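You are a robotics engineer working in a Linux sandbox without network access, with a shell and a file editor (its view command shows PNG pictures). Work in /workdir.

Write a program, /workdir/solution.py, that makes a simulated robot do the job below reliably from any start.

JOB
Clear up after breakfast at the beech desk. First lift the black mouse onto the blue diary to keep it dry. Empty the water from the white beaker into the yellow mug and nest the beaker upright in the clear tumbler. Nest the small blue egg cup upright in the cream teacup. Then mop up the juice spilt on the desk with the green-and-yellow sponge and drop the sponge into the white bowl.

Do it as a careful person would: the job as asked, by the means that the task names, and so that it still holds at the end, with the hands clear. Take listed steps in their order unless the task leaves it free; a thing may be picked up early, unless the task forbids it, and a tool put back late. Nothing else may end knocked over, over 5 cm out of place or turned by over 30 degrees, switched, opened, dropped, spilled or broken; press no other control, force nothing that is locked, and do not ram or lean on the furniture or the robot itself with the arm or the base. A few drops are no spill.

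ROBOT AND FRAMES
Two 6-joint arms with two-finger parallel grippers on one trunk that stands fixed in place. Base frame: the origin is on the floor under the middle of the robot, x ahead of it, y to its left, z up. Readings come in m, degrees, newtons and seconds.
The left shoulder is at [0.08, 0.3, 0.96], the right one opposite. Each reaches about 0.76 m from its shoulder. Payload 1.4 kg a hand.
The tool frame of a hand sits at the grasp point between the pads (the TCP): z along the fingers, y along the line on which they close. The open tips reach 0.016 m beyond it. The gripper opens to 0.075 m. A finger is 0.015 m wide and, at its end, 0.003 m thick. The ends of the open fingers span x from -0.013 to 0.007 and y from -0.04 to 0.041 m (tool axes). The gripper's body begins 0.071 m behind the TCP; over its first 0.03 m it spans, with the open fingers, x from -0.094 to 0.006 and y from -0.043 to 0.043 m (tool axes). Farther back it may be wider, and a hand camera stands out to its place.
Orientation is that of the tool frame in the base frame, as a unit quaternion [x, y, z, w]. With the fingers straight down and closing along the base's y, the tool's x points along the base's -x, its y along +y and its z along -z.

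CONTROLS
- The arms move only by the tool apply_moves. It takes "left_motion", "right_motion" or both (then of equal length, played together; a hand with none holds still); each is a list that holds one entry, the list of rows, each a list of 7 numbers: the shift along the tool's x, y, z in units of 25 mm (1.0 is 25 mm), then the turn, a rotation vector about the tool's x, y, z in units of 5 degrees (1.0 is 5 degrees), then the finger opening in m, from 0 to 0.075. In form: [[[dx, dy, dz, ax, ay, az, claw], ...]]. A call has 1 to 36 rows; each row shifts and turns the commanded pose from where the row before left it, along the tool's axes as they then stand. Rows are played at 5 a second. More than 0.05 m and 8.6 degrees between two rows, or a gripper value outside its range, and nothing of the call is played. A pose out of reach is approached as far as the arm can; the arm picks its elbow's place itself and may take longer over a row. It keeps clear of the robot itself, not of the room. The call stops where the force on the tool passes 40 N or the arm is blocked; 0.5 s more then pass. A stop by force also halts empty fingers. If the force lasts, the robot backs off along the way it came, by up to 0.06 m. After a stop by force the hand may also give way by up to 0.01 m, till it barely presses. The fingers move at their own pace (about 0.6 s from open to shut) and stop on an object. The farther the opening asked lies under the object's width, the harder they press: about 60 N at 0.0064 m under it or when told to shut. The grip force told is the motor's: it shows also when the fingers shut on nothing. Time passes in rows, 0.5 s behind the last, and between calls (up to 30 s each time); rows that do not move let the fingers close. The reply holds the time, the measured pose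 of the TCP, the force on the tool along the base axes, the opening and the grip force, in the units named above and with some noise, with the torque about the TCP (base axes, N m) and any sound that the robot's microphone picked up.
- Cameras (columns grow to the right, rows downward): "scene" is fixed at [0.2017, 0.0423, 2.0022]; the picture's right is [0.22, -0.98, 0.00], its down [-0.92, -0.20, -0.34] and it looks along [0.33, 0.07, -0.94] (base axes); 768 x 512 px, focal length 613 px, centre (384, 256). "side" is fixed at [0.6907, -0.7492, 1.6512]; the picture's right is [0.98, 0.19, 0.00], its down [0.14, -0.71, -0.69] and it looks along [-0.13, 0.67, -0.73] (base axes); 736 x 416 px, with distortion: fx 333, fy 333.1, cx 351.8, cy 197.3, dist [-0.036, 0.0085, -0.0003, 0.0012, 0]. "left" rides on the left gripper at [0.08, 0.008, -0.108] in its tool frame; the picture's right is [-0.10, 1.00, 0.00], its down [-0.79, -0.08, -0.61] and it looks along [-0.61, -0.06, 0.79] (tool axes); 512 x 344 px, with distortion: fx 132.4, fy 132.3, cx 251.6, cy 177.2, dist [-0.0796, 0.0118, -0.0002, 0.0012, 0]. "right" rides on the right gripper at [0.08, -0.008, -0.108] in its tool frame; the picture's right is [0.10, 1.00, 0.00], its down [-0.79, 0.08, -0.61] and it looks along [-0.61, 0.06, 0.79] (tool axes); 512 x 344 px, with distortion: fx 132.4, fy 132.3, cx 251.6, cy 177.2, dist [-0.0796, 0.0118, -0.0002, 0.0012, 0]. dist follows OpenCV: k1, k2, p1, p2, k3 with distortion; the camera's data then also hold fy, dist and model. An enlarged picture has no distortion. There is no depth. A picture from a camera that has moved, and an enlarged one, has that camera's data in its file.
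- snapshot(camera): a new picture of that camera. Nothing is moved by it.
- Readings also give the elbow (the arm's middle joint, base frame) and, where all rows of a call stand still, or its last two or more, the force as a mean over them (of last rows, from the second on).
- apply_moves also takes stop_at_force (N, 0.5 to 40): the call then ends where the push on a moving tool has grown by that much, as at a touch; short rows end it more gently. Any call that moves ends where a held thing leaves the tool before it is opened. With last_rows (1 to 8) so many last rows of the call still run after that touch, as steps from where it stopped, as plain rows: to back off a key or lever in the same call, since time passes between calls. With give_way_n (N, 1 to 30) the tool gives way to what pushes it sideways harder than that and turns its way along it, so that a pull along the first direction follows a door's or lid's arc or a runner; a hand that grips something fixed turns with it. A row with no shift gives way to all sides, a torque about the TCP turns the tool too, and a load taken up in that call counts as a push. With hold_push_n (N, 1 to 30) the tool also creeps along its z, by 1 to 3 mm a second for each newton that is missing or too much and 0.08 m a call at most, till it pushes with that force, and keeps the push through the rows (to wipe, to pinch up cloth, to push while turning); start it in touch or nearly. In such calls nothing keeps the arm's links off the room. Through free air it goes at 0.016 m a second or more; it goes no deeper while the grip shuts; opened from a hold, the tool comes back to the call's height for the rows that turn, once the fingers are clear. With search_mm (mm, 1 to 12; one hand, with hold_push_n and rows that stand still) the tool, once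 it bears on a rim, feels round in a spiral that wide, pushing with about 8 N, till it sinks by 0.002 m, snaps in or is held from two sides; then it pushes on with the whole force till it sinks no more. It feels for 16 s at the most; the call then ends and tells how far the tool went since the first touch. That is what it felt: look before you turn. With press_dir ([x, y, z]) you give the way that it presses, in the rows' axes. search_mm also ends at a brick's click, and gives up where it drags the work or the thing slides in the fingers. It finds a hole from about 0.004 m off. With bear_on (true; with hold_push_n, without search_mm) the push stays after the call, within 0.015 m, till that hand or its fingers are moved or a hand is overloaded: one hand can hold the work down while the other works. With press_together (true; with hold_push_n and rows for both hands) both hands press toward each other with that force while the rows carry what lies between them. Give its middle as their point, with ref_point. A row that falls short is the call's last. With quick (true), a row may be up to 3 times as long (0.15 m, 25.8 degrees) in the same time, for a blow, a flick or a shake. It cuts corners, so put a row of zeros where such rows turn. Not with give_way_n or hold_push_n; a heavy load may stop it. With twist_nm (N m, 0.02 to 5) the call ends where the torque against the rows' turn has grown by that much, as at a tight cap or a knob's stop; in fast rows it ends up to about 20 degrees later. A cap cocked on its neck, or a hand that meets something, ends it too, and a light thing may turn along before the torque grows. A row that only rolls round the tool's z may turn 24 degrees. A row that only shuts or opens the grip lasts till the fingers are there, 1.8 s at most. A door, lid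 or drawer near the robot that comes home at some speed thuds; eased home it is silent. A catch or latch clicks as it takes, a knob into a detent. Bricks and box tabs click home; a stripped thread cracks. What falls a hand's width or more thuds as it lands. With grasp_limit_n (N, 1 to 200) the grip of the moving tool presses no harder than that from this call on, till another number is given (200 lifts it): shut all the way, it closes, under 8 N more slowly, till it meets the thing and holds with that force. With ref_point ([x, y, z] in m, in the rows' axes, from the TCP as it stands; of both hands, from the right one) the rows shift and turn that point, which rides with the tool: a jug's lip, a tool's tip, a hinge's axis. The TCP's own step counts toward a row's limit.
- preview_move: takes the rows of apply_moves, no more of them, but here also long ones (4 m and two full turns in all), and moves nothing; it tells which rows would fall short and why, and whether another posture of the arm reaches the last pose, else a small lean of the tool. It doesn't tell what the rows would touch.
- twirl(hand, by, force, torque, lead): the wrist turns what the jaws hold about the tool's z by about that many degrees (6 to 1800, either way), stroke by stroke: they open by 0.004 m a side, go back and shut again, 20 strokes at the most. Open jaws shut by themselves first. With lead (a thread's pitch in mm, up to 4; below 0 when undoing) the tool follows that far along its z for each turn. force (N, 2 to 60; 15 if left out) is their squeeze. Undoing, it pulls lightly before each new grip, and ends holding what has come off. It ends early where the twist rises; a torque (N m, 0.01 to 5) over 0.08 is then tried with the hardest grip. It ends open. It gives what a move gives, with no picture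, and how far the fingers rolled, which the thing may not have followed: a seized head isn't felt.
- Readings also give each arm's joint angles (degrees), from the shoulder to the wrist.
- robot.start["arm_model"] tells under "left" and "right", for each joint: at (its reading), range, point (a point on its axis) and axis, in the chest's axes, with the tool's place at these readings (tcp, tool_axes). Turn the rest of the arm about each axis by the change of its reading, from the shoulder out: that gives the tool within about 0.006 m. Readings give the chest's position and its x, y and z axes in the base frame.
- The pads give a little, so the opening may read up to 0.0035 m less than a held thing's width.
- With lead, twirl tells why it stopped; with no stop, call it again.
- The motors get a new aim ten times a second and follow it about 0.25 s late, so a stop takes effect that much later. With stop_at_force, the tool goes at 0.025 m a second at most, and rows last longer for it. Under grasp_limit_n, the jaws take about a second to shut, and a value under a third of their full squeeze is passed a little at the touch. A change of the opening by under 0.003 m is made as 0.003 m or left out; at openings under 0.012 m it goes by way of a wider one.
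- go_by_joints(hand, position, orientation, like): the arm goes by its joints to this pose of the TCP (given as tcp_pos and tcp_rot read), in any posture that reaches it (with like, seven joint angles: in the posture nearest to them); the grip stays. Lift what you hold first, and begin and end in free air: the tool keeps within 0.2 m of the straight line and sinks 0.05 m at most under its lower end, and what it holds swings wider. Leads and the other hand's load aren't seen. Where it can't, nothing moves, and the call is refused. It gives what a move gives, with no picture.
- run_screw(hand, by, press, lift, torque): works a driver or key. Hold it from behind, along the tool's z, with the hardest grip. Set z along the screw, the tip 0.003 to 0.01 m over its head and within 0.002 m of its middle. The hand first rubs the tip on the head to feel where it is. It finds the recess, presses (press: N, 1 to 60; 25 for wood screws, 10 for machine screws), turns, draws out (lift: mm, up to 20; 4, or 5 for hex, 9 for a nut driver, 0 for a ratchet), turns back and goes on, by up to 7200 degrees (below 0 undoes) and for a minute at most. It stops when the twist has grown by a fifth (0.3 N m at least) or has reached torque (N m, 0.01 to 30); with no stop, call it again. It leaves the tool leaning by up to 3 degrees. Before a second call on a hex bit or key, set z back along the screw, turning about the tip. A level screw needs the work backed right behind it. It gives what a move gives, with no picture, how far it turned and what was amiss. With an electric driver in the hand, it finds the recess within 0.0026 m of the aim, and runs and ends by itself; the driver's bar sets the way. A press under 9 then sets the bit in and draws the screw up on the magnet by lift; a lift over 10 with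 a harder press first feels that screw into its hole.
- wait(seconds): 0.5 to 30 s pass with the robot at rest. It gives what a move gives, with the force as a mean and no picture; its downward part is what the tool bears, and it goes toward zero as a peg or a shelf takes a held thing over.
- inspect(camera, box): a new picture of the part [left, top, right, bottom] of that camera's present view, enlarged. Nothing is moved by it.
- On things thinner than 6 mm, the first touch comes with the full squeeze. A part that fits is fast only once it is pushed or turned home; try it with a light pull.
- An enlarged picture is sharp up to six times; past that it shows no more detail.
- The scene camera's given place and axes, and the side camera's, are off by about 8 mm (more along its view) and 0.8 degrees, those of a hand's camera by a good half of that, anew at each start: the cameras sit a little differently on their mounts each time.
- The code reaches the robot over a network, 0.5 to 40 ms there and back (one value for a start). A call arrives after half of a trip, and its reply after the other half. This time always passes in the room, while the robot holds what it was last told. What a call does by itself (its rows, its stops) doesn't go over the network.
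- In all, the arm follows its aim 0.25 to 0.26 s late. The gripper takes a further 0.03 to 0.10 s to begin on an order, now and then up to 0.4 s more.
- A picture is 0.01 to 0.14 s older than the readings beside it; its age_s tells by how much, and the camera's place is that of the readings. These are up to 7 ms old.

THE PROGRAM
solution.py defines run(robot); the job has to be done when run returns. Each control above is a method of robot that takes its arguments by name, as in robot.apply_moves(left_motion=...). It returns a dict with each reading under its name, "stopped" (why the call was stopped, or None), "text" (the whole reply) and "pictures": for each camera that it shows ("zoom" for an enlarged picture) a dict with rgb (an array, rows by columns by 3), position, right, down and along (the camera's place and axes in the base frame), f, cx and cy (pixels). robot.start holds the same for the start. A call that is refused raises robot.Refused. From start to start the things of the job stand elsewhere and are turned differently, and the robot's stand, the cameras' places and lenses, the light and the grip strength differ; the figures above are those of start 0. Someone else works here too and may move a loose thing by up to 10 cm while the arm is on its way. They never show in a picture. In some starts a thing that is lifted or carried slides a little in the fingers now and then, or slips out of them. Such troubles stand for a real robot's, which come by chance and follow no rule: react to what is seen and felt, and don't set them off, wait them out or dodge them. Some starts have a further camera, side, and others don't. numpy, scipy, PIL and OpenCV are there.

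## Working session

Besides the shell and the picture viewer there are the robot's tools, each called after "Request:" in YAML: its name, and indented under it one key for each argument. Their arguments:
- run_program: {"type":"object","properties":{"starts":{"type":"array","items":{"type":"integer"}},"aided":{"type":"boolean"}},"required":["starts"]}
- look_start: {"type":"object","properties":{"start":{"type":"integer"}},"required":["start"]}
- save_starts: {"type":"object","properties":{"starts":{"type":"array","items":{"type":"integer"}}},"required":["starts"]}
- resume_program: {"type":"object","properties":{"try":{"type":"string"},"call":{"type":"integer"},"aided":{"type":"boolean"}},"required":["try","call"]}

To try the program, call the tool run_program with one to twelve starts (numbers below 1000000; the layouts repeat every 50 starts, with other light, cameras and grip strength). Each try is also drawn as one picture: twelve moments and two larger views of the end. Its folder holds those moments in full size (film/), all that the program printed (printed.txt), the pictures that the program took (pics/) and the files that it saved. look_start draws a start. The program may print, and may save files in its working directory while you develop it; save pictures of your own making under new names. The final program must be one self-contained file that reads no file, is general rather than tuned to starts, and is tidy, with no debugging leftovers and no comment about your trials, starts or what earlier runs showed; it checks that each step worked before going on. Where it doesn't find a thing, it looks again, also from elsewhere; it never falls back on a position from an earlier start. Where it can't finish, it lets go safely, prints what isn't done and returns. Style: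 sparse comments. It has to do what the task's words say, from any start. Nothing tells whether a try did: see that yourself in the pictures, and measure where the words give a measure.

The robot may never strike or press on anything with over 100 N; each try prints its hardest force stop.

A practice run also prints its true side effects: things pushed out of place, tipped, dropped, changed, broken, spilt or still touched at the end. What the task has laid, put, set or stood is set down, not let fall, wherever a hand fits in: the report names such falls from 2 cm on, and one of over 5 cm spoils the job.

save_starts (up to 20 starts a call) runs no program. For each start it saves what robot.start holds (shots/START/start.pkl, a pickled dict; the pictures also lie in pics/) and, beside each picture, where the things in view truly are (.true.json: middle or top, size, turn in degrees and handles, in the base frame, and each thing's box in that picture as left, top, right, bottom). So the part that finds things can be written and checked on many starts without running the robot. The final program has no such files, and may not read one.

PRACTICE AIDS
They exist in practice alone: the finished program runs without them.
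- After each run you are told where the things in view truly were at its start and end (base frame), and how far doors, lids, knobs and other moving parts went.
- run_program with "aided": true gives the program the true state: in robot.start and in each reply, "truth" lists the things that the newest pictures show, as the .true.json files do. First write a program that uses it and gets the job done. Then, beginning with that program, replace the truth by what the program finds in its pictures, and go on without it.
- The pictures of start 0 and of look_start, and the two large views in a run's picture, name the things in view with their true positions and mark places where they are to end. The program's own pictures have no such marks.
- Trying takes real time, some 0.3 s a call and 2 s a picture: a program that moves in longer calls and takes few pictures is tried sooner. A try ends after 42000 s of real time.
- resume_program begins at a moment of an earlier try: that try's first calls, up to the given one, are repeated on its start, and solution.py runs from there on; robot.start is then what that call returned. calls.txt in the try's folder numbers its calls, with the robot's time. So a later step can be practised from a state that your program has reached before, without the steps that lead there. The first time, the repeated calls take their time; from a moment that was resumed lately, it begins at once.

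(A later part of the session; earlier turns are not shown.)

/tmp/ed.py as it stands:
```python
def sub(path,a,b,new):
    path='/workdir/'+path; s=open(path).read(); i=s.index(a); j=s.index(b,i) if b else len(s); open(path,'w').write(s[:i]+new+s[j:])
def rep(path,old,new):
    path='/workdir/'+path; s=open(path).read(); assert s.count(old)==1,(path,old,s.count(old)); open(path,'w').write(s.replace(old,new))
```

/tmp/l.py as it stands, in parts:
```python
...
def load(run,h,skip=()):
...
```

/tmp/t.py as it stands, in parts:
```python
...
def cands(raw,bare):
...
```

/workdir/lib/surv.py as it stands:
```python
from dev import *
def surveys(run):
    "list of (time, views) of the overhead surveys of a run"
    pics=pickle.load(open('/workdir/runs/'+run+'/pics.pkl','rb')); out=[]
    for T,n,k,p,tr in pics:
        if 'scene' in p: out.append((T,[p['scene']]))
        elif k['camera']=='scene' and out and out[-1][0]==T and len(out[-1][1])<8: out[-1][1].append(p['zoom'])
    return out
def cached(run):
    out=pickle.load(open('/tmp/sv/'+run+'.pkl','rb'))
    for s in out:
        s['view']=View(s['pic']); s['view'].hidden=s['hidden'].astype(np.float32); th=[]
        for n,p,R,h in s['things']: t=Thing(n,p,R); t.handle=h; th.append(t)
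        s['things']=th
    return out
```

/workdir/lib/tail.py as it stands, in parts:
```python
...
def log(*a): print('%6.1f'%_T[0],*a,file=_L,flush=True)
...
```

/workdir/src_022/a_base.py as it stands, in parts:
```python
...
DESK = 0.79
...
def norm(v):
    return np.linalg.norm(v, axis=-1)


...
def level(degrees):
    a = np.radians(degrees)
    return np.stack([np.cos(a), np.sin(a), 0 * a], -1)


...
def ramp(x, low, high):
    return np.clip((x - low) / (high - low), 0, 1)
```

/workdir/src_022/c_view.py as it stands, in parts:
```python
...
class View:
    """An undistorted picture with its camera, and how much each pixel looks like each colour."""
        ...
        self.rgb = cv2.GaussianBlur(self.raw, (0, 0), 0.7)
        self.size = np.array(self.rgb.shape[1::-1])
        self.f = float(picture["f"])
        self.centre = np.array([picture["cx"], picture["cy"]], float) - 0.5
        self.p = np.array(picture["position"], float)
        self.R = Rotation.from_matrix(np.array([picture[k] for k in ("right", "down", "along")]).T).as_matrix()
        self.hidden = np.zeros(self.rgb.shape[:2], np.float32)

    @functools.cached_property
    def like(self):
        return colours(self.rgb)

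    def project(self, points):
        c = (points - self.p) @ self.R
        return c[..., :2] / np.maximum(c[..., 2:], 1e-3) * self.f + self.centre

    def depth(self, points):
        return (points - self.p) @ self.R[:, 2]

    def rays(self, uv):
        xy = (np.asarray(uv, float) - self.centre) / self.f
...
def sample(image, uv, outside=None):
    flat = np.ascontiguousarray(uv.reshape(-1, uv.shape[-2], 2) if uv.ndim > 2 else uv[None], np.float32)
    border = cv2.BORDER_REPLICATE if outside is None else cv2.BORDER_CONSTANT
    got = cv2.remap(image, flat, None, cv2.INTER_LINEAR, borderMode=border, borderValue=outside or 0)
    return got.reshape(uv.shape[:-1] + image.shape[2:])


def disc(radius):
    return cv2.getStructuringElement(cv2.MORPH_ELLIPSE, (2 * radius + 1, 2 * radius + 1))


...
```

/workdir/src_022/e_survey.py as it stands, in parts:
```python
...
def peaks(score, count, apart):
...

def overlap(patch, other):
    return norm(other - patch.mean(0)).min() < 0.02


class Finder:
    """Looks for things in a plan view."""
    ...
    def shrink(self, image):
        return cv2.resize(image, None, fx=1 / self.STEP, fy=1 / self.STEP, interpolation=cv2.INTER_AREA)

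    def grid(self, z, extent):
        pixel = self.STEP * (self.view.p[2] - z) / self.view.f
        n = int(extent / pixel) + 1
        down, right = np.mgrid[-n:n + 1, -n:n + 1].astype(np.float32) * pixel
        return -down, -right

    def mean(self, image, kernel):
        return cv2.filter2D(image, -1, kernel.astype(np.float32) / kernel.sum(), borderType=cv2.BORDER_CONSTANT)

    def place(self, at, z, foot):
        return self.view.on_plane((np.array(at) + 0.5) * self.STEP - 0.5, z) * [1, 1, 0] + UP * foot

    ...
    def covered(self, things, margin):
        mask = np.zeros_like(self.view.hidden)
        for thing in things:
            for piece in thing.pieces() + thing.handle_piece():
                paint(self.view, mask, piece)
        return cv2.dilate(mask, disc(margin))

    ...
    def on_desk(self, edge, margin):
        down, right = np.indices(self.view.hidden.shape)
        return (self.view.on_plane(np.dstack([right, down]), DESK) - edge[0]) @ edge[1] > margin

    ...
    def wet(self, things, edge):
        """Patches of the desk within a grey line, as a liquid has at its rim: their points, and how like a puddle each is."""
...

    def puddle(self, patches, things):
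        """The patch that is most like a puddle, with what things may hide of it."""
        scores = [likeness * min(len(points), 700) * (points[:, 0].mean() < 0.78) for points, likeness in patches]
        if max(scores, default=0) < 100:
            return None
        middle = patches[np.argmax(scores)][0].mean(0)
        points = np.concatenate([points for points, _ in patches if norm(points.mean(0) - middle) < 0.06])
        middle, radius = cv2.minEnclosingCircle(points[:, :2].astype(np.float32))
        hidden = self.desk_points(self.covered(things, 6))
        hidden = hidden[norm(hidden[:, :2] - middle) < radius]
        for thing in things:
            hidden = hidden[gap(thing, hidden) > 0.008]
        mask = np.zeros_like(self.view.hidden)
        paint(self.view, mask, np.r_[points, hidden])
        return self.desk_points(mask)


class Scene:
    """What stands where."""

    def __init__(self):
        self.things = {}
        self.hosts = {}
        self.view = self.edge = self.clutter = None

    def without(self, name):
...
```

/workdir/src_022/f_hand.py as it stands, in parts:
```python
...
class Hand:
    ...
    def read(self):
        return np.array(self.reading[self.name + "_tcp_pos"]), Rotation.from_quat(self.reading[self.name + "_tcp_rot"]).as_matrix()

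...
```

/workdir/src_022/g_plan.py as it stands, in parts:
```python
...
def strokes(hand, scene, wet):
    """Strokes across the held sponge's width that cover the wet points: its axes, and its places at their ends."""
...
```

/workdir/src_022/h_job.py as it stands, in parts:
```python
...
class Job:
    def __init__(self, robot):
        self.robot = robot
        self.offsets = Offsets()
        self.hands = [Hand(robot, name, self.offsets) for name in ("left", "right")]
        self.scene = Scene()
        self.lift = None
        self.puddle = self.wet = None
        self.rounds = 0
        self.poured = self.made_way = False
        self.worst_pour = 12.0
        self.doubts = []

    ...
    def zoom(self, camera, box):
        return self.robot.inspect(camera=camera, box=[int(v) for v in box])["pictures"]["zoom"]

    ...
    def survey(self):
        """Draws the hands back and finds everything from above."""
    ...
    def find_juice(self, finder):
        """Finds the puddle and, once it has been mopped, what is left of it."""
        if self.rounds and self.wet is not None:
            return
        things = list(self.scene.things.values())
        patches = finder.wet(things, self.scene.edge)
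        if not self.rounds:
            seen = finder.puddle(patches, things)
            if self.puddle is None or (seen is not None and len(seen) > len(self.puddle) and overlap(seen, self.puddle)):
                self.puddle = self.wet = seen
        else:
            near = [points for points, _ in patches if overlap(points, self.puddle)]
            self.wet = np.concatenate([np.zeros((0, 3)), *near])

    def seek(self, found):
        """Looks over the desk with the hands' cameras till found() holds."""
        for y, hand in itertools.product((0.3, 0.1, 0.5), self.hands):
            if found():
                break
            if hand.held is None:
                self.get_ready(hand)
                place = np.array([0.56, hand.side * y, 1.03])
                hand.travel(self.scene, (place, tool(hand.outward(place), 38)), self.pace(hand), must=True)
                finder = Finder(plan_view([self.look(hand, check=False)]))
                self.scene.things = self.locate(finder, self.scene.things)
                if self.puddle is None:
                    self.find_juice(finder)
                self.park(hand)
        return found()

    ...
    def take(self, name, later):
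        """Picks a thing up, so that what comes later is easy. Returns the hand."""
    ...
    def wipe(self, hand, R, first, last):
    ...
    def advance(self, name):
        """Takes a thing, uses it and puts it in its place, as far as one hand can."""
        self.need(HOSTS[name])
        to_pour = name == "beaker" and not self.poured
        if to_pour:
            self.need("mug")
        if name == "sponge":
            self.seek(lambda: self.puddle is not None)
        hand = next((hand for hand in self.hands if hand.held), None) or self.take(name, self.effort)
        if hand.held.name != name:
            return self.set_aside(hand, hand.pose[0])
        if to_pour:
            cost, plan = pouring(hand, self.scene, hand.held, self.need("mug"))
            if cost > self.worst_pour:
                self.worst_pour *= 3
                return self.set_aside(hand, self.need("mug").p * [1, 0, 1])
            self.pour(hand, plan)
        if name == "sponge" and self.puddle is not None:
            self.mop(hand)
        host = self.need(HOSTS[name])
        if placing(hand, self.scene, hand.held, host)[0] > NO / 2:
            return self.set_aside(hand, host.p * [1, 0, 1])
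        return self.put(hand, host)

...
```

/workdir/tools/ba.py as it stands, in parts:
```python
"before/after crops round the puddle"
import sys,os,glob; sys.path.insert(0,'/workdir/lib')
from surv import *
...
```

```bash
cd /workdir; export OMP_NUM_THREADS=1; sed -i '/^R=\[\]/,$d' /tmp/t.py; cat >> /tmp/t.py <<'E'
for fn in sorted(glob.glob('/tmp/j/*.pkl')):
    S=pickle.load(open(fn,'rb')); o=[]
    for s in S[::3]:
        c=cands(s['raw'].astype(np.float32),s['bare'])
        o+=['(%.2f,%.2f) %.2f'%(*(s['x0'][:2]-k[0][::-1]/1000),k[2][3]) for k in c if (s['after'] or norm(k[0]-s['u'])>50) and k[2][3]>.2]
    print(os.path.basename(fn)[:-4],' '.join(o[:7]),flush=True)
E
python3 /tmp/t.py
```

```text
017_start1 (0.87,-0.48) 0.53 (0.85,-0.44) 0.41 (0.84,-0.35) 0.21 (0.86,-0.47) 0.53 (0.84,-0.35) 0.31 (0.86,-0.43) 0.27 (0.86,-0.47) 0.53
017_start10 (0.87,-0.59) 0.38 (0.83,-0.58) 0.21 (0.89,0.35) 0.25 (0.87,-0.59) 0.39 (0.90,0.35) 0.26 (0.87,-0.59) 0.40 (0.73,0.00) 0.39
017_start17 
017_start2 (0.89,-0.49) 0.23 (0.89,0.48) 0.32 (0.85,-0.47) 0.29 (0.89,-0.48) 0.25 (0.86,-0.38) 0.21 (0.89,0.48) 0.32 (0.85,-0.48) 0.23
017_start23 (0.85,-0.33) 0.22 (0.79,-0.54) 0.27 (0.87,-0.46) 0.24 (0.85,-0.34) 0.28 (0.79,-0.54) 0.22 (0.85,-0.30) 0.22 (0.87,-0.46) 0.24
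017_start39 
017_start4 (0.88,-0.58) 0.26 (0.88,-0.59) 0.24 (0.86,-0.46) 0.31 (0.88,-0.59) 0.26 (0.86,-0.46) 0.33
017_start7 (0.82,-0.46) 0.44 (0.81,-0.34) 0.27 (0.48,-0.57) 0.47 (0.82,-0.47) 0.49 (0.81,-0.34) 0.22 (0.48,-0.57) 0.47 (0.82,-0.46) 0.45
020_start0 (0.86,-0.51) 0.27 (0.83,-0.40) 0.30 (0.77,-0.60) 0.26 (0.53,-0.60) 0.38 (0.86,-0.51) 0.28 (0.83,-0.40) 0.30 (0.77,-0.60) 0.27
020_start14 (0.79,-0.43) 0.24 (0.79,-0.43) 0.26 (0.79,-0.43) 0.25
020_start15 (0.86,-0.44) 0.21
020_start18 (0.80,-0.50) 0.35 (0.80,-0.39) 0.39 (0.47,-0.60) 0.38 (0.80,-0.50) 0.42 (0.80,-0.39) 0.38 (0.47,-0.60) 0.41 (0.83,-0.47) 0.27
020_start22 (0.86,-0.51) 0.21 (0.85,-0.40) 0.21
020_start24 (0.82,-0.49) 0.65 (0.79,-0.37) 0.29 (0.82,-0.45) 0.41 (0.86,-0.35) 0.29 (0.80,-0.53) 0.21 (0.82,-0.35) 0.38 (0.72,-0.58) 0.28
020_start26 (0.87,0.80) 0.40 (0.89,0.43) 0.22 (0.87,0.25) 0.38 (0.62,0.56) 0.29 (0.86,0.76) 0.40 (0.59,-0.60) 0.36 (0.87,0.80) 0.44
020_start6 (0.79,-0.54) 0.45 (0.83,0.20) 0.36 (0.85,0.71) 0.23 (0.48,-0.65) 0.37 (0.79,-0.54) 0.43 (0.83,0.20) 0.36 (0.85,0.71) 0.22
021_start58 (0.81,-0.45) 0.49 (0.80,-0.33) 0.29 (0.85,0.30) 0.26 (0.86,-0.15) 0.26 (0.86,-0.32) 0.34 (0.81,-0.45) 0.60 (0.80,-0.33) 0.28
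021_start61 (0.81,-0.55) 0.36 (0.49,-0.65) 0.21 (0.81,-0.55) 0.35 (0.81,-0.54) 0.36 (0.49,-0.65) 0.22
021_start63 (0.79,-0.37) 0.24 (0.84,0.26) 0.47 (0.76,-0.39) 0.20 (0.85,-0.14) 0.25 (0.84,0.17) 0.21 (0.83,0.47) 0.35 (0.81,0.29) 0.42
021_start66 (0.81,-0.43) 0.21 (0.87,0.20) 0.38 (0.88,0.38) 0.25 (0.87,0.70) 0.26 (0.80,-0.43) 0.21 (0.86,0.20) 0.48 (0.69,0.20) 0.22
021_start69 (0.86,0.81) 0.25 (0.86,0.81) 0.27
021_start70 (0.84,-0.57) 0.35 (0.82,-0.54) 0.22 (0.84,-0.57) 0.35 (0.50,-0.03) 0.22 (0.84,-0.57) 0.35 (0.82,-0.54) 0.21 (0.50,-0.03) 0.22
021_start71 (0.82,-0.52) 0.37 (0.84,0.24) 0.47 (0.80,-0.49) 0.30 (0.82,-0.52) 0.35 (0.84,0.24) 0.45 (0.80,-0.49) 0.28 (0.82,-0.52) 0.36
021_start75 (0.83,-0.50) 0.37 (0.82,-0.40) 0.23 (0.86,-0.39) 0.44 (0.83,-0.51) 0.32 (0.82,-0.40) 0.20 (0.86,-0.39) 0.43 (0.81,-0.54) 0.23
022_start127 (0.86,0.30) 0.48 (0.86,0.30) 0.37
022_start128 
022_start129 (0.88,0.25) 0.20
022_start130 (0.86,0.24) 0.36 (0.69,0.22) 0.21 (0.86,0.24) 0.34 (0.51,0.02) 0.21 (0.86,0.24) 0.30
022_start131 (0.84,-0.51) 0.33 (0.85,-0.39) 0.36 (0.84,-0.51) 0.36 (0.85,-0.38) 0.34 (0.84,-0.51) 0.35 (0.85,-0.39) 0.35 (0.82,-0.41) 0.20
022_start132 (0.83,-0.44) 0.70 (0.80,-0.33) 0.31 (0.82,-0.48) 0.26 (0.84,-0.40) 0.50 (0.74,-0.53) 0.28 (0.87,-0.31) 0.39 (0.83,-0.44) 0.66
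022_start133 (0.83,-0.50) 0.41 (0.81,-0.39) 0.29 (0.87,-0.38) 0.28 (0.83,-0.50) 0.39 (0.81,-0.39) 0.28 (0.87,-0.38) 0.26 (0.77,-0.37) 0.21
022_start134 (0.89,-0.50) 0.29 (0.86,-0.67) 0.30 (0.87,0.46) 0.22 (0.82,-0.67) 0.26 (0.89,0.41) 0.25 (0.63,-0.68) 0.42 (0.71,-0.67) 0.38
```

```bash
cd /workdir; export OMP_NUM_THREADS=1; cat > /tmp/p.py <<'E'
import sys; sys.path.insert(0,'/workdir/lib')
from ed import *
s=open('src/e_survey.py').read()
a=s.index('    def puddle(self, patches, things):'); b=s.index('class Scene:')
s=s[:a]+'''    def bare(self, things, edge):
        """Where the desk's own top is seen."""
        bare = (self.view.like["wood"] > 0.3) & (self.covered(things, 3) < 0.5) & self.on_desk(edge, 0.002)
        bare = cv2.morphologyEx((bare & (self.view.hidden < 0.5)).astype(np.uint8), cv2.MORPH_CLOSE, disc(2))
        return cv2.erode(bare, disc(3)).astype(np.float32)

    def puddle(self, things, edge):
        """The roundish patch that is more orange than the wood and has a sharp rim: how plain it is, and its points."""
        bare, tint = self.bare(things, edge), cv2.GaussianBlur(self.view.tint, (0, 0), 1.2)
        r = np.hypot(*self.grid(DESK, 0.06))
        score = 0
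        for sign, zone in ((1, r < 0.036), (-1, (r > 0.044) & (r < 0.058))):
            share = self.mean(self.shrink(bare), zone)
            score = score + sign * self.mean(self.shrink(tint * bare), zone) / (share + 0.001) - (share < 0.3)
        best = 0.0, None
        for value, at in peaks(score, 16, 20):
            middle = self.place(at, DESK, DESK)
            spokes = middle + level(np.arange(0, 360, 6.0))[:, None] * np.arange(0.024, 0.06, 0.001)[:, None]
            along, seen = (sample(image, self.view.project(spokes), 0) for image in (tint, bare))
            fall = (along[:, :-5] - along[:, 5:]) * (seen[:, :-5] * seen[:, 5:] > 0.9)
            sharp = ramp(fall.max(1) - np.maximum(np.median(fall, 1), 0), 0.03, 0.06)
            plain = sharp.mean() * ramp(value, 0.01, 0.04) * (middle[0] < 0.76)
            if plain > max(best[0], 0.3):
                best = plain, round_patch(spokes[np.arange(len(spokes)), fall.argmax(1) + 5][sharp > 0.5])
        return best


'''+s[b:]
s=s.replace('''def overlap(patch, other):''','''def round_patch(rim):
    """Points of the desk within the circle that goes round a rim."""
    middle = np.r_[np.linalg.lstsq(np.c_[2 * rim[:, :2], np.ones(len(rim))], norm(rim[:, :2]) ** 2, rcond=None)[0][:2], DESK]
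    points = middle + np.c_[(*grid(*[np.arange(-0.06, 0.061, 0.003)] * 2, [0]),)]
    return points[norm(points - middle) < np.percentile(norm(rim - middle), 90) + 0.002]


def overlap(patch, other):''')
open('src/e_survey.py','w').write(s)
rep('src/a_base.py','''    def project(self, points):''','''    @functools.cached_property
    def tint(self):
        return np.log((self.rgb[..., 0] + 4) / (self.rgb[..., 2] + 4))

    def project(self, points):''')
rep('src/h_job.py','''        patches = finder.wet(things, self.scene.edge)
        if not self.rounds:
            seen = finder.puddle(patches, things)
            if self.puddle is None or (seen is not None and len(seen) > len(self.puddle) and overlap(seen, self.puddle)):
                self.puddle = self.wet = seen
        else:
''','''        if not self.rounds:
            plain, points = finder.puddle(things, self.scene.edge)
            if plain > self.plainest:
                self.plainest, self.puddle, self.wet = plain, points, points
        else:
            patches = finder.wet(things, self.scene.edge)
''')
rep('src/h_job.py','''        self.rounds = 0
''','''        self.plainest, self.rounds = 0.0, 0
''')
E
python3 /tmp/p.py; cat > /tmp/t3.py <<'E'
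import sys,os,glob; sys.path.insert(0,'/workdir/lib')
from surv import *
C=pickle.load(open('/tmp/centres.pkl','rb')); ims=[]
for run in C:
    o=[]; best=(0,None)
    for s in cached(run):
        f=Finder(s['view']); pl,p=f.puddle(s['things'],s['edge'])
        o.append('%s%.2f'%('A' if s['after'] else '',pl)+('' if p is None else '/%d%s'%(len(p),'' if norm(p.mean(0)-C[run])<.008 else '(%.2f,%.2f)'%tuple(p.mean(0)[:2]))))
        if pl>best[0] and not s['after']: best=pl,p,s['view']
    print(run,' '.join(o),flush=True)
    pl,p,v=best; u=np.round(v.project(C[run])).astype(int); im=v.raw[u[1]-70:u[1]+70,u[0]-70:u[0]+70]; m=np.median(im.reshape(-1,3),0)
    im=np.clip(128+np.log((im+4)/(m+4))*420,0,255).astype(np.uint8)[...,::-1].copy()
    cv2.polylines(im,[cv2.convexHull(np.round(v.project(p)-u+70).astype(np.int32))],True,(0,255,0)); ims.append(im)
cv2.imwrite('view/a.png',cv2.resize(np.vstack([np.hstack(ims[i:i+8]) for i in range(0,32,8)]),None,fx=1.4,fy=1.4))
E
python3 /tmp/t3.py
```

```text
Traceback (most recent call last):
  File "/tmp/p.py", line 42, in <module>
    rep('src/a_base.py','''    def project(self, points):''','''    @functools.cached_property
    ~~~^^^^^^^^^^^^^^^^^^^^^^^^^^^^^^^^^^^^^^^^^^^^^^^^^^^^^^^^^^^^^^^^^^^^^^^^^^^^^^^^^^^^^^^
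  File "/workdir/lib/ed.py", line 4, in rep
    path='/workdir/'+path; s=open(path).read(); assert s.count(old)==1,(path,old,s.count(old)); open(path,'w').write(s.replace(old,new))
                                                       ^^^^^^^^^^^^^^^
AssertionError: ('/workdir/src/a_base.py', '    def project(self, points):', 0)
Traceback (most recent call last):
  File "/tmp/t3.py", line 7, in <module>
    f=Finder(s['view']); pl,p=f.puddle(s['things'],s['edge'])
                              ~~~~~~~~^^^^^^^^^^^^^^^^^^^^^^^
  File "/tmp/built_4236.py", line 832, in puddle
    bare, tint = self.bare(things, edge), cv2.GaussianBlur(self.view.tint, (0, 0), 1.2)
                                                           ^^^^^^^^^^^^^^
AttributeError: 'View' object has no attribute 'tint'
```

View /workdir/view/a.png

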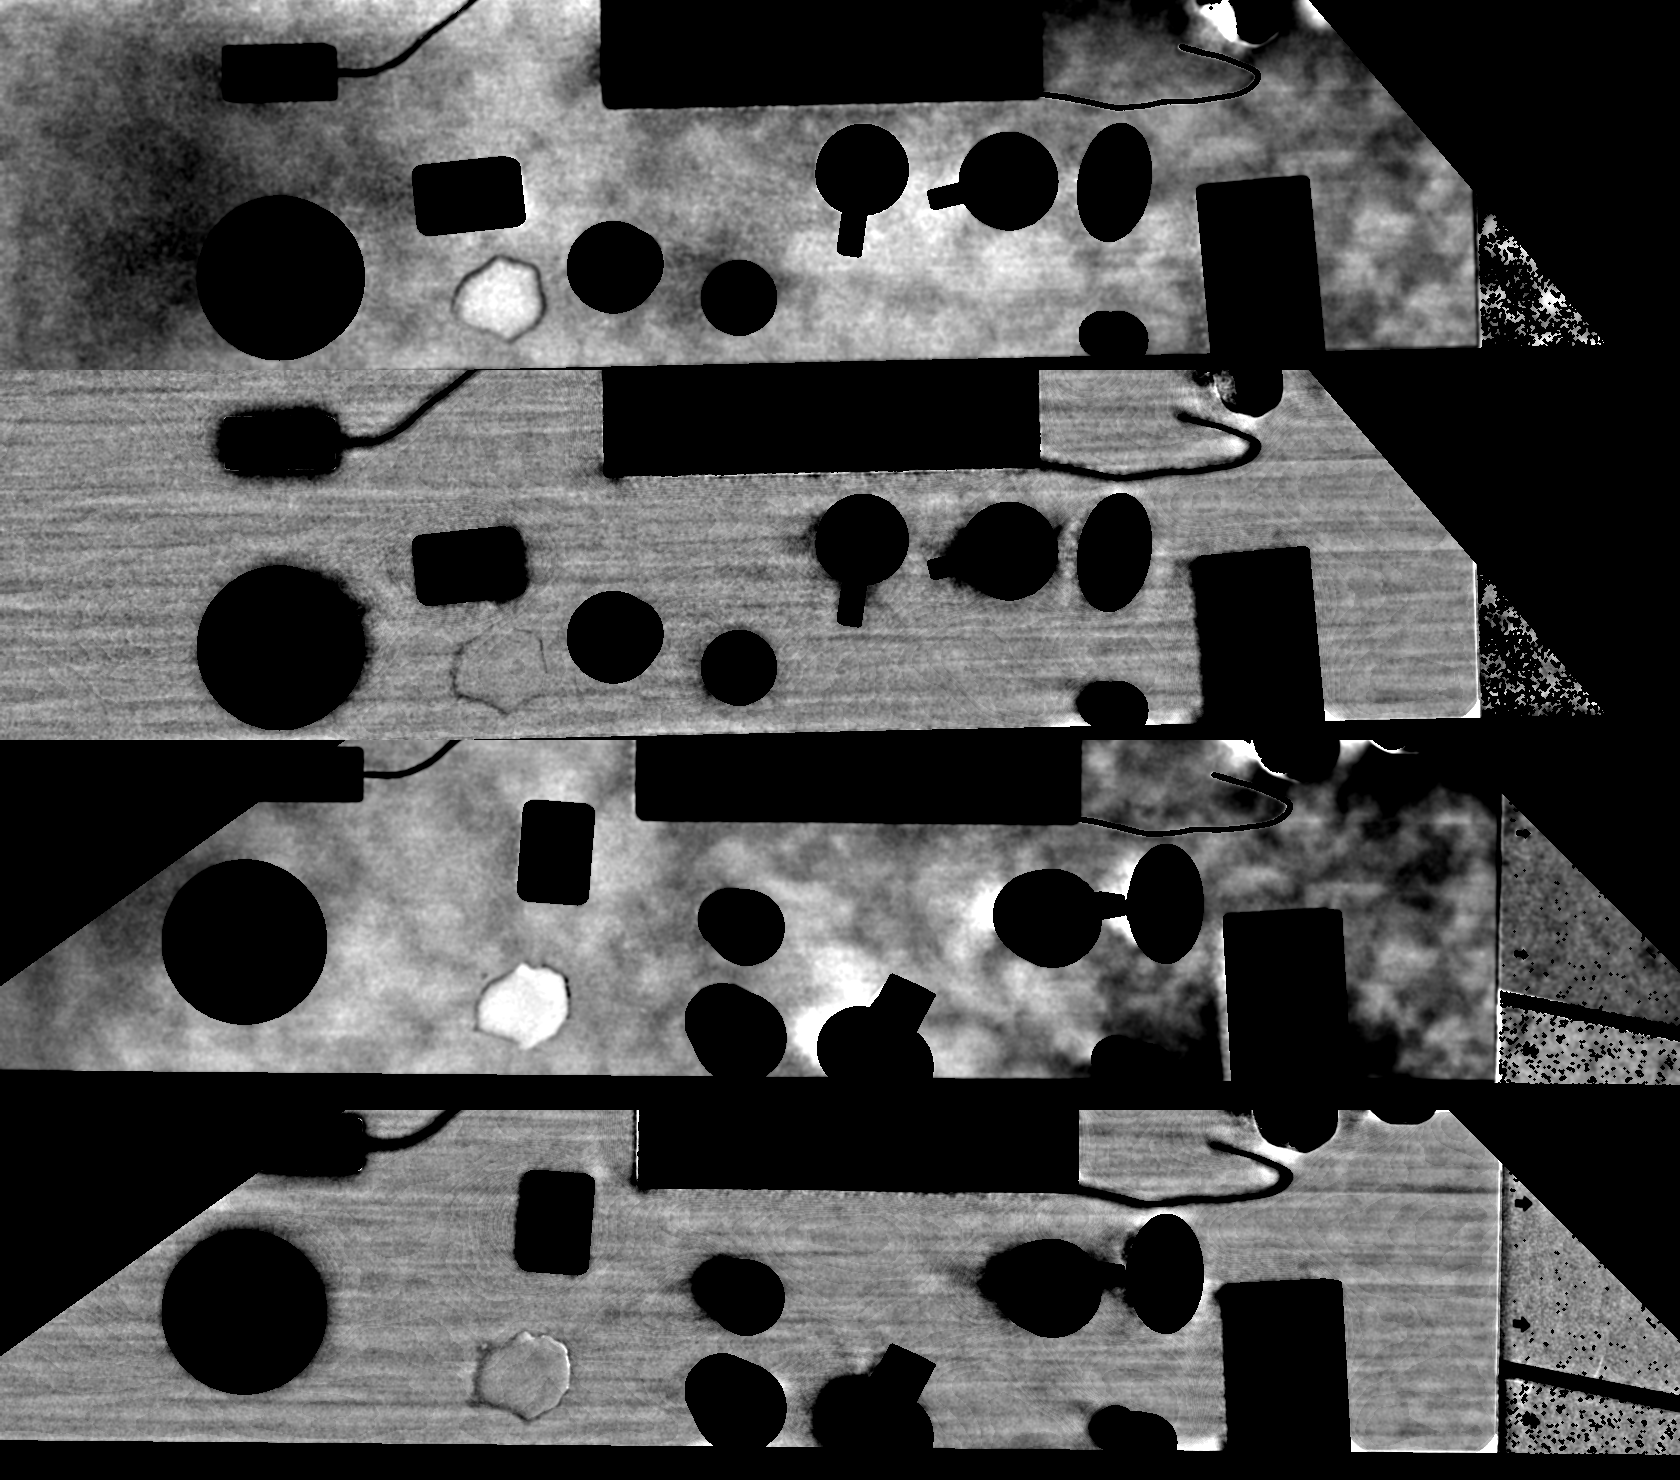

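```bash
cd /workdir; export OMP_NUM_THREADS=1; python3 - <<'E'
s=open('/tmp/p.py').read()
s="import sys; sys.path.insert(0,'/workdir/lib')\nfrom ed import *\n"+s[s.index("rep('src/a_base.py'"):].replace('a_base','c_view')
exec(s)
E
python3 /tmp/t3.py
```

```text
017_start1 0.88/793 0.96/793 0.95/805 0.97/793 0.98/805 0.99/805 A0.40/1117(0.54,-0.56) A0.00 A0.39/1041(0.54,-0.56)
017_start10 0.99/845 0.98/853 0.99/845 0.99/845 0.99/853 0.99/877 0.99/845 1.00/853 0.41/1177(0.73,0.01) A0.40/1177(0.73,0.01) A0.40/1177(0.73,0.01)
017_start17 0.86/797 0.84/793 0.84/777 0.87/805 0.89/793 0.80/829 A0.00 A0.00
017_start2 0.89/725 0.89/741 0.87/749 0.93/749 0.92/749 0.92/749 0.00 A0.00 A0.00
017_start23 0.95/845 0.94/805 0.95/805 0.95/805 0.95/845 0.98/821 0.99/805 0.99/829 0.00 A0.00 A0.00
017_start39 0.97/877 0.95/885 0.92/861 0.97/877 0.95/861 0.00 A0.00 A0.00
017_start4 0.98/793 0.98/793 0.98/777 0.98/777 0.97/777 A0.00 A0.00
017_start7 1.00/793 1.00/793 1.00/805 1.00/821 0.99/805 A0.00 A0.43/1093(0.49,-0.57)
020_start0 0.98/885 0.98/885 0.98/885 0.98/885 0.41/941(0.53,-0.60) A0.42/933(0.54,-0.60) A0.42/933(0.53,-0.60)
020_start14 0.99/829 1.00/829 0.99/805 1.00/797 1.00/845 0.00 A0.00 A0.00
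020_start15 0.91/725 0.93/733 0.92/725 0.97/725 0.97/725 0.00 A0.00 A0.00
020_start18 0.95/877 0.94/877 0.97/885 0.95/885 0.97/869 0.00 A0.00 A0.00
020_start22 0.94/793 0.94/769 0.97/793 0.98/793 1.00/777 A0.00 A0.00
020_start24 0.98/877 0.97/877 0.96/877 0.96/877 A0.32/821(0.72,-0.60) A0.33/853(0.72,-0.60)
020_start26 1.00/845 0.90/861 0.95/861 0.87/793 0.91/793 0.94/829 A0.35/1681(0.58,-0.48) A0.42/1245(0.58,-0.60)
020_start6 0.97/821 0.97/805 0.97/805 0.97/829 0.98/805 0.98/845 A0.00 A0.00
021_start58 0.98/777 1.00/793 0.99/777 1.00/805 A0.00 A0.00
021_start61 0.99/845 1.00/805 1.00/805 1.00/805 1.00/805 1.00/805 A0.00 A0.00
021_start63 0.94/749 0.96/777 0.97/749 0.98/749 0.93/741 A0.00 A0.00
021_start66 0.94/793 0.91/777 0.92/829 0.91/805 0.92/777 A0.00 A0.00
021_start69 0.82/797 0.84/793 0.96/793 0.95/821 A0.00 A0.00
021_start70 0.99/777 0.99/793 0.98/777 0.99/793 0.98/793 A0.00 A0.00
021_start71 0.76/749 0.80/777 0.79/749 0.84/777 0.83/793 A0.00 A0.00
021_start75 0.97/805 0.98/821 0.98/829 0.95/845 0.95/797 0.95/805 A0.00 A0.00
022_start127 0.92/741 0.92/725 0.94/741 0.91/717 A0.00 A0.00
022_start128 0.93/829 0.92/821 0.96/797 0.98/829 0.00 A0.00 A0.00
022_start129 0.90/821 0.88/845 0.35/673(0.52,-0.78) 0.00 0.38/633(0.52,-0.78) A0.37/697(0.52,-0.78) A0.00
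022_start130 0.85/793 0.83/793 0.83/777 0.86/853 0.86/821 0.00 A0.00 A0.00 A0.00
022_start131 0.96/877 0.96/885 0.97/885 0.99/829 0.98/829 0.00 A0.00 A0.00
022_start132 0.91/761 0.96/793 0.98/769 0.95/793 0.95/793 0.91/777 A0.32/697(0.53,-0.60) A0.00
022_start133 0.98/885 0.95/885 0.96/885 0.98/885 0.98/885 A0.35/1049(0.51,-0.01) A0.32/1257(0.50,-0.01)
022_start134 0.91/821 0.88/821 0.97/829 0.98/805 A0.74/1033(0.64,-0.67) A0.66/973(0.64,-0.67) A0.70/997(0.64,-0.67)
```

View /workdir/view/a.png

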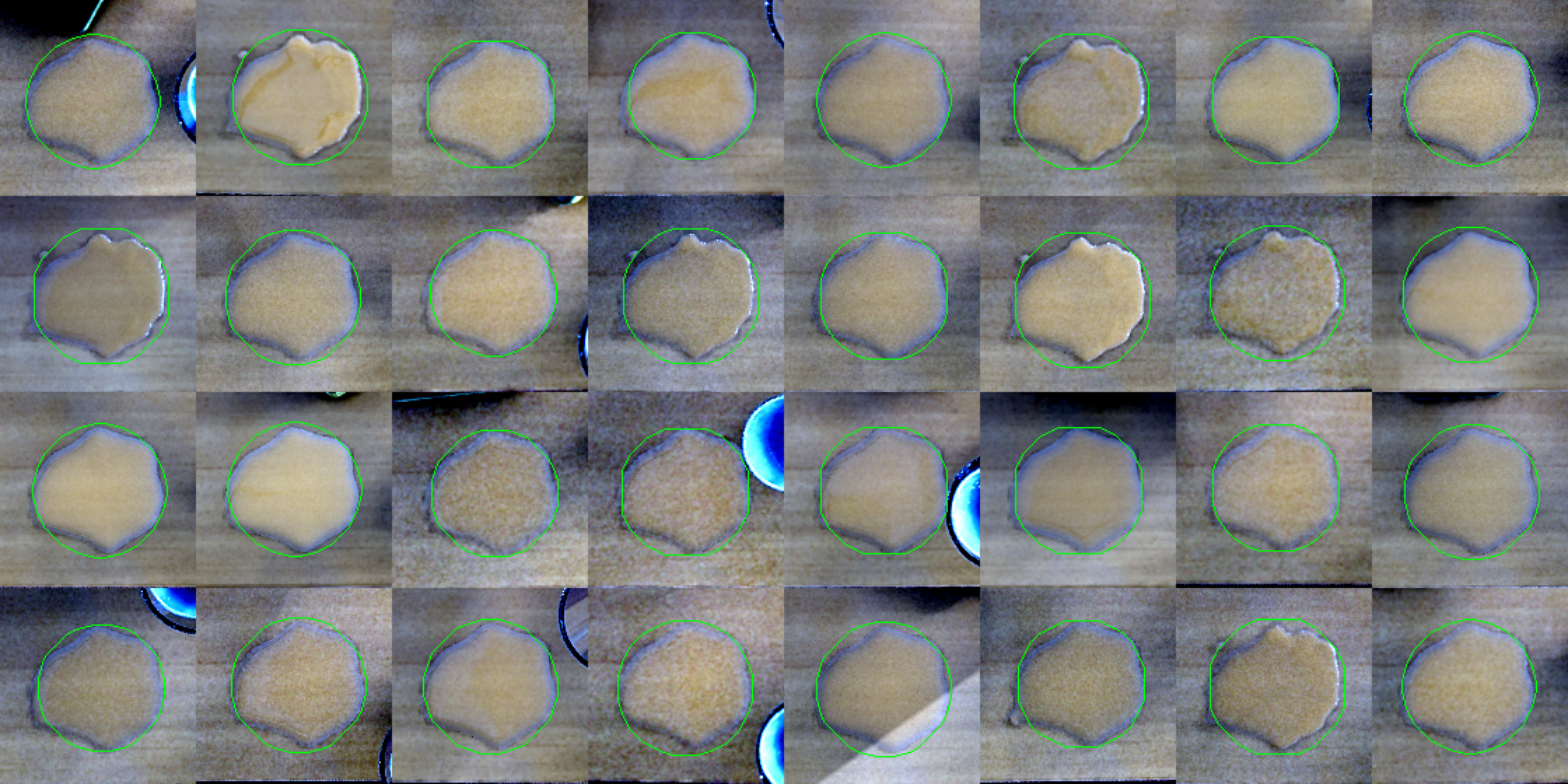

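```bash
cd /workdir; export OMP_NUM_THREADS=1; cat > /tmp/p.py <<'E'
import sys; sys.path.insert(0,'/workdir/lib')
from ed import *
s=open('src/e_survey.py').read()
a=s.index('def round_patch('); b=s.index('def overlap(')
s=s[:a]+'''def round_patch(rim, weights):
    """Points of the desk within the circle that goes round a rim, and how much of the rim keeps to a circle."""
    rows = np.c_[2 * rim[:, :2], np.ones(len(rim)), norm(rim[:, :2]) ** 2] * weights[:, None]
    middle = np.r_[np.linalg.lstsq(rows[:, :3], rows[:, 3], rcond=None)[0][:2], DESK]
    radii = norm(rim - middle)
    usual, large = np.percentile(radii[weights > 0.5], (50, 90))
    points = middle + np.array(grid(*[np.arange(-0.06, 0.061, 0.003)] * 2, [0])).T
    return points[norm(points - middle) < large + 0.003], np.mean(weights * ramp(np.abs(radii - usual), 0.007, 0.004))


'''+s[b:]
open('src/e_survey.py','w').write(s)
rep('src/e_survey.py','''            plain = sharp.mean() * ramp(value, 0.01, 0.04) * (middle[0] < 0.76)
            if plain > max(best[0], 0.3):
                best = plain, round_patch(spokes[np.arange(len(spokes)), fall.argmax(1) + 5][sharp > 0.5])
''','''            if np.mean(sharp > 0.5) > 0.3 and middle[0] < 0.76:
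                points, share = round_patch(spokes[np.arange(len(spokes)), fall.argmax(1) + 5], sharp)
                best = max(best, (share * ramp(value, 0.0, 0.03), points), key=lambda pair: pair[0])
''')
E
python3 /tmp/p.py; python3 /tmp/t3.py
```

```text
017_start1 0.79/829 0.86/845 0.82/853 0.85/845 0.85/845 0.86/845 A0.20/1201(0.54,-0.56) A0.00 A0.25/997(0.54,-0.57)
017_start10 0.83/877 0.80/885 0.83/877 0.81/877 0.83/885 0.81/889 0.82/877 0.83/877 0.31/1201(0.73,0.01) A0.30/1209(0.73,0.01) A0.31/1201(0.73,0.01)
017_start17 0.77/845 0.76/829 0.76/829 0.76/853 0.79/845 0.71/869 A0.00 A0.00
017_start2 0.74/777 0.73/777 0.73/793 0.75/793 0.78/793 0.79/793 0.00 A0.00 A0.00
017_start23 0.82/869 0.84/853 0.83/853 0.83/853 0.81/869 0.85/853 0.85/853 0.86/869 0.00 A0.00 A0.00
017_start39 0.75/917 0.73/925 0.74/885 0.74/933 0.78/885 0.00 A0.00 A0.00
017_start4 0.91/829 0.90/829 0.91/805 0.91/805 0.92/821 A0.00 A0.00
017_start7 0.88/829 0.89/829 0.87/853 0.87/853 0.90/845 A0.00 A0.23/1101(0.49,-0.57)
020_start0 0.76/941 0.76/941 0.76/941 0.76/933 0.23/973(0.54,-0.60) A0.24/965(0.54,-0.60) A0.27/949(0.53,-0.60)
020_start14 0.89/853 0.87/869 0.90/853 0.89/845 0.88/869 0.00 A0.00 A0.00
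020_start15 0.83/757 0.85/769 0.86/749 0.90/761 0.90/749 0.00 A0.00 A0.00
020_start18 0.76/889 0.75/925 0.78/933 0.76/933 0.77/885 0.00 A0.00 A0.00
020_start22 0.86/805 0.87/793 0.88/805 0.89/829 0.90/805 A0.00 A0.00
020_start24 0.79/901 0.80/901 0.79/917 0.77/917 A0.00 A0.23/885(0.72,-0.60)
020_start26 0.79/877 0.72/885 0.76/885 0.75/845 0.75/845 0.71/869 A0.23/1217(0.54,-0.60) A0.27/1437(0.55,-0.60)
020_start6 0.81/853 0.82/853 0.82/853 0.82/869 0.82/853 0.82/869 A0.00 A0.00
021_start58 0.91/821 0.91/829 0.92/829 0.91/845 A0.00 A0.00
021_start61 0.84/869 0.85/853 0.85/853 0.85/853 0.85/853 0.85/853 A0.00 A0.00
021_start63 0.81/793 0.84/805 0.91/777 0.88/777 0.84/749 A0.00 A0.00
021_start66 0.78/829 0.78/805 0.80/853 0.80/853 0.81/821 A0.00 A0.00
021_start69 0.69/845 0.73/829 0.83/829 0.81/861 A0.00 A0.00
021_start70 0.84/805 0.84/805 0.86/797 0.84/845 0.85/829 A0.00 A0.00
021_start71 0.72/777 0.73/829 0.75/777 0.78/793 0.75/829 A0.00 A0.00
021_start75 0.86/853 0.82/861 0.83/853 0.81/869 0.82/845 0.81/853 A0.00 A0.00
022_start127 0.87/761 0.86/749 0.86/769 0.86/749 A0.00 A0.00
022_start128 0.76/869 0.76/853 0.83/845 0.81/869 0.00 A0.00 A0.00
022_start129 0.78/861 0.75/877 0.29/709(0.52,-0.78) 0.00 0.29/665(0.52,-0.78) A0.35/725(0.52,-0.78) A0.00
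022_start130 0.76/829 0.74/829 0.74/805 0.74/853 0.75/853 0.00 A0.00 A0.00 A0.00
022_start131 0.77/917 0.76/941 0.79/941 0.84/869 0.84/861 0.00 A0.00 A0.00
022_start132 0.85/793 0.87/845 0.88/797 0.87/829 0.85/829 0.85/805 A0.27/749(0.53,-0.60) A0.00
022_start133 0.79/933 0.76/933 0.74/933 0.79/933 0.80/949 A0.26/1085(0.51,-0.01) A0.26/1305(0.50,-0.01)
022_start134 0.79/861 0.76/869 0.82/861 0.81/853 A0.47/1085(0.64,-0.67) A0.42/1005(0.64,-0.67) A0.41/1041(0.64,-0.67)
```

```bash
cd /workdir; export OMP_NUM_THREADS=1; cat > /tmp/t4.py <<'E'
import sys,os,glob; sys.path.insert(0,'/workdir/lib')
from surv import *
C=pickle.load(open('/tmp/centres.pkl','rb')); run='022_start129'
s=cached(run)[3]; self=Finder(s['view']); things,edge=s['things'],s['edge']
print(C[run],[(t.name,t.p) for t in things if t.name in('tumbler','beaker')])
bare, tint = self.bare(things, edge), cv2.GaussianBlur(self.view.tint, (0, 0), 1.2)
r = np.hypot(*self.grid(DESK, 0.06)); score = 0
for sign, zone in ((1, r < 0.036), (-1, (r > 0.044) & (r < 0.058))):
    share = self.mean(self.shrink(bare), zone)
    score = score + sign * self.mean(self.shrink(tint * bare), zone) / (share + 0.001) - (share < 0.3)
for value, at in peaks(score, 16, 20): print('%.3f'%value,self.place(at,DESK,DESK)[:2],end=' ')
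E
python3 /tmp/t4.py; grep -h 'tumbler' runs/022_start129/*.txt | head -5 | cut -c1-300
```

```text
[0.528 0.331 0.79 ] [('tumbler', array([0.551, 0.251, 0.79 ])), ('beaker', array([0.553, 0.253, 0.802]))]
0.084 [0.53  0.311] 0.075 [ 0.794 -0.403] 0.075 [0.894 0.797] 0.072 [0.716 0.335] 0.071 [0.552 0.065] 0.055 [ 0.9   -0.163] 0.053 [ 0.554 -0.789] 0.053 [0.738 0.301] 0.050 [ 0.804 -0.259] 0.049 [0.86  0.391] 0.047 [0.644 0.579] 0.047 [0.56  0.025] 0.046 [ 0.648 -0.627] 0.046 [ 0.462 -0.791] 0.046 [ 0.718 -0.467] 0.045 [0.846 0.559]  100.8 == put left tumbler
 104.6 !! Trouble the tumbler is not where it was
 107.7 == put left tumbler
```

```bash
cd /workdir; export OMP_NUM_THREADS=1; sed -i 's/np.arange(0.024, 0.06, 0.001)\[:, None\]/np.arange(0.022, 0.072, 0.001)[:, None]/' src/e_survey.py; python3 /tmp/t3.py | awk '{t=9;f=0; for(i=2;i<=NF;i++){s=$i; sub(/^A/,"",s); v=substr(s,1,4)+0; if($i~/^A/||$i~/\(/){if(v>f)f=v} else if(v>0&&v<t)t=v}; printf "%s %.2f %.2f; ",substr($1,10),t,f} /129/{print "\n"$0}'
```

```text
1 0.80 0.26; 10 0.80 0.26; 17 0.73 0.00; 2 0.73 0.00; 23 0.84 0.00; 39 0.74 0.00; 4 0.90 0.00; 7 0.87 0.25; 0 0.76 0.27; 14 0.87 0.00; 15 0.86 0.00; 18 0.77 0.00; 22 0.87 0.00; 24 0.79 0.19; 26 0.74 0.28; 6 0.82 0.00; 58 0.91 0.00; 61 0.85 0.00; 63 0.83 0.00; 66 0.80 0.00; 69 0.69 0.00; 70 0.82 0.00; 71 0.73 0.00; 75 0.82 0.00; 127 0.87 0.00; 128 0.79 0.00; 129 0.34 0.38; 
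022_start129 0.79/853 0.78/877 0.34/829(0.52,-0.77) 0.34/777 0.38/749(0.52,-0.77) A0.35/917(0.52,-0.77) A0.00
130 0.74 0.00; 131 0.78 0.00; 132 0.86 0.28; 133 0.76 0.29; 134 0.79 0.42; 
```

```bash
cd /workdir; export OMP_NUM_THREADS=1; cat > /tmp/p.py <<'E'
import sys; sys.path.insert(0,'/workdir/lib')
from ed import *
rep('src/e_survey.py','and middle[0] < 0.76:','and middle[0] < 0.76 and abs(middle[1]) < 0.7:')
rep('src/h_job.py','self.plainest, self.rounds = 0.0, 0','self.plainest, self.rounds = 0.25, 0')
rep('src/h_job.py','self.seek(lambda: self.puddle is not None)','self.seek(lambda: self.plainest > 0.55)')
rep('src/h_job.py','''                if self.puddle is None:
                    self.find_juice(finder)''','''                if self.plainest <= 0.55:
                    self.find_juice(finder)''')
E
python3 /tmp/p.py; cat > exp/e8.py <<'E'
def main(job):
    job.survey(); out=[]; c=job.puddle.mean(0); log('puddle',c*1000,job.plainest); job.plainest=2
    whole=View(job.robot.start['pictures']['scene'])
    def close(tag):
        u=whole.project(c); d=whole.size/12; lo=np.clip(u-d,0,whole.size-2*d)
        out.append(dict(tag=tag,pic=job.zoom('scene',np.r_[lo,lo+2*d]),lift=job.lift,edge=job.scene.edge,puddle=job.puddle,things=[(t.name,t.p,t.R,t.handle) for t in job.scene.things.values()]))
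        pickle.dump(out,open('close.pkl','wb'))
    close('full')
    hand=job.take('sponge',job.effort)
    for k,(x0,x1,y0,y1) in enumerate([(-.04,.04,.025,.085),(-.04,.04,-.015,.045),(-.01,.04,-.05,.01),(-.045,.045,-.045,.045)]):
        x,y=grid(np.arange(x0,x1,.003),np.arange(y0,y1,.003))
        R,ends=strokes(hand,job.scene,c+np.c_[x,y,0*x])
        for a,b in ends: job.wipe(hand,R,a,b)
        job.survey(); close(k)
E
python3 build.py exp/e8.py
```

```text
(no output)
```

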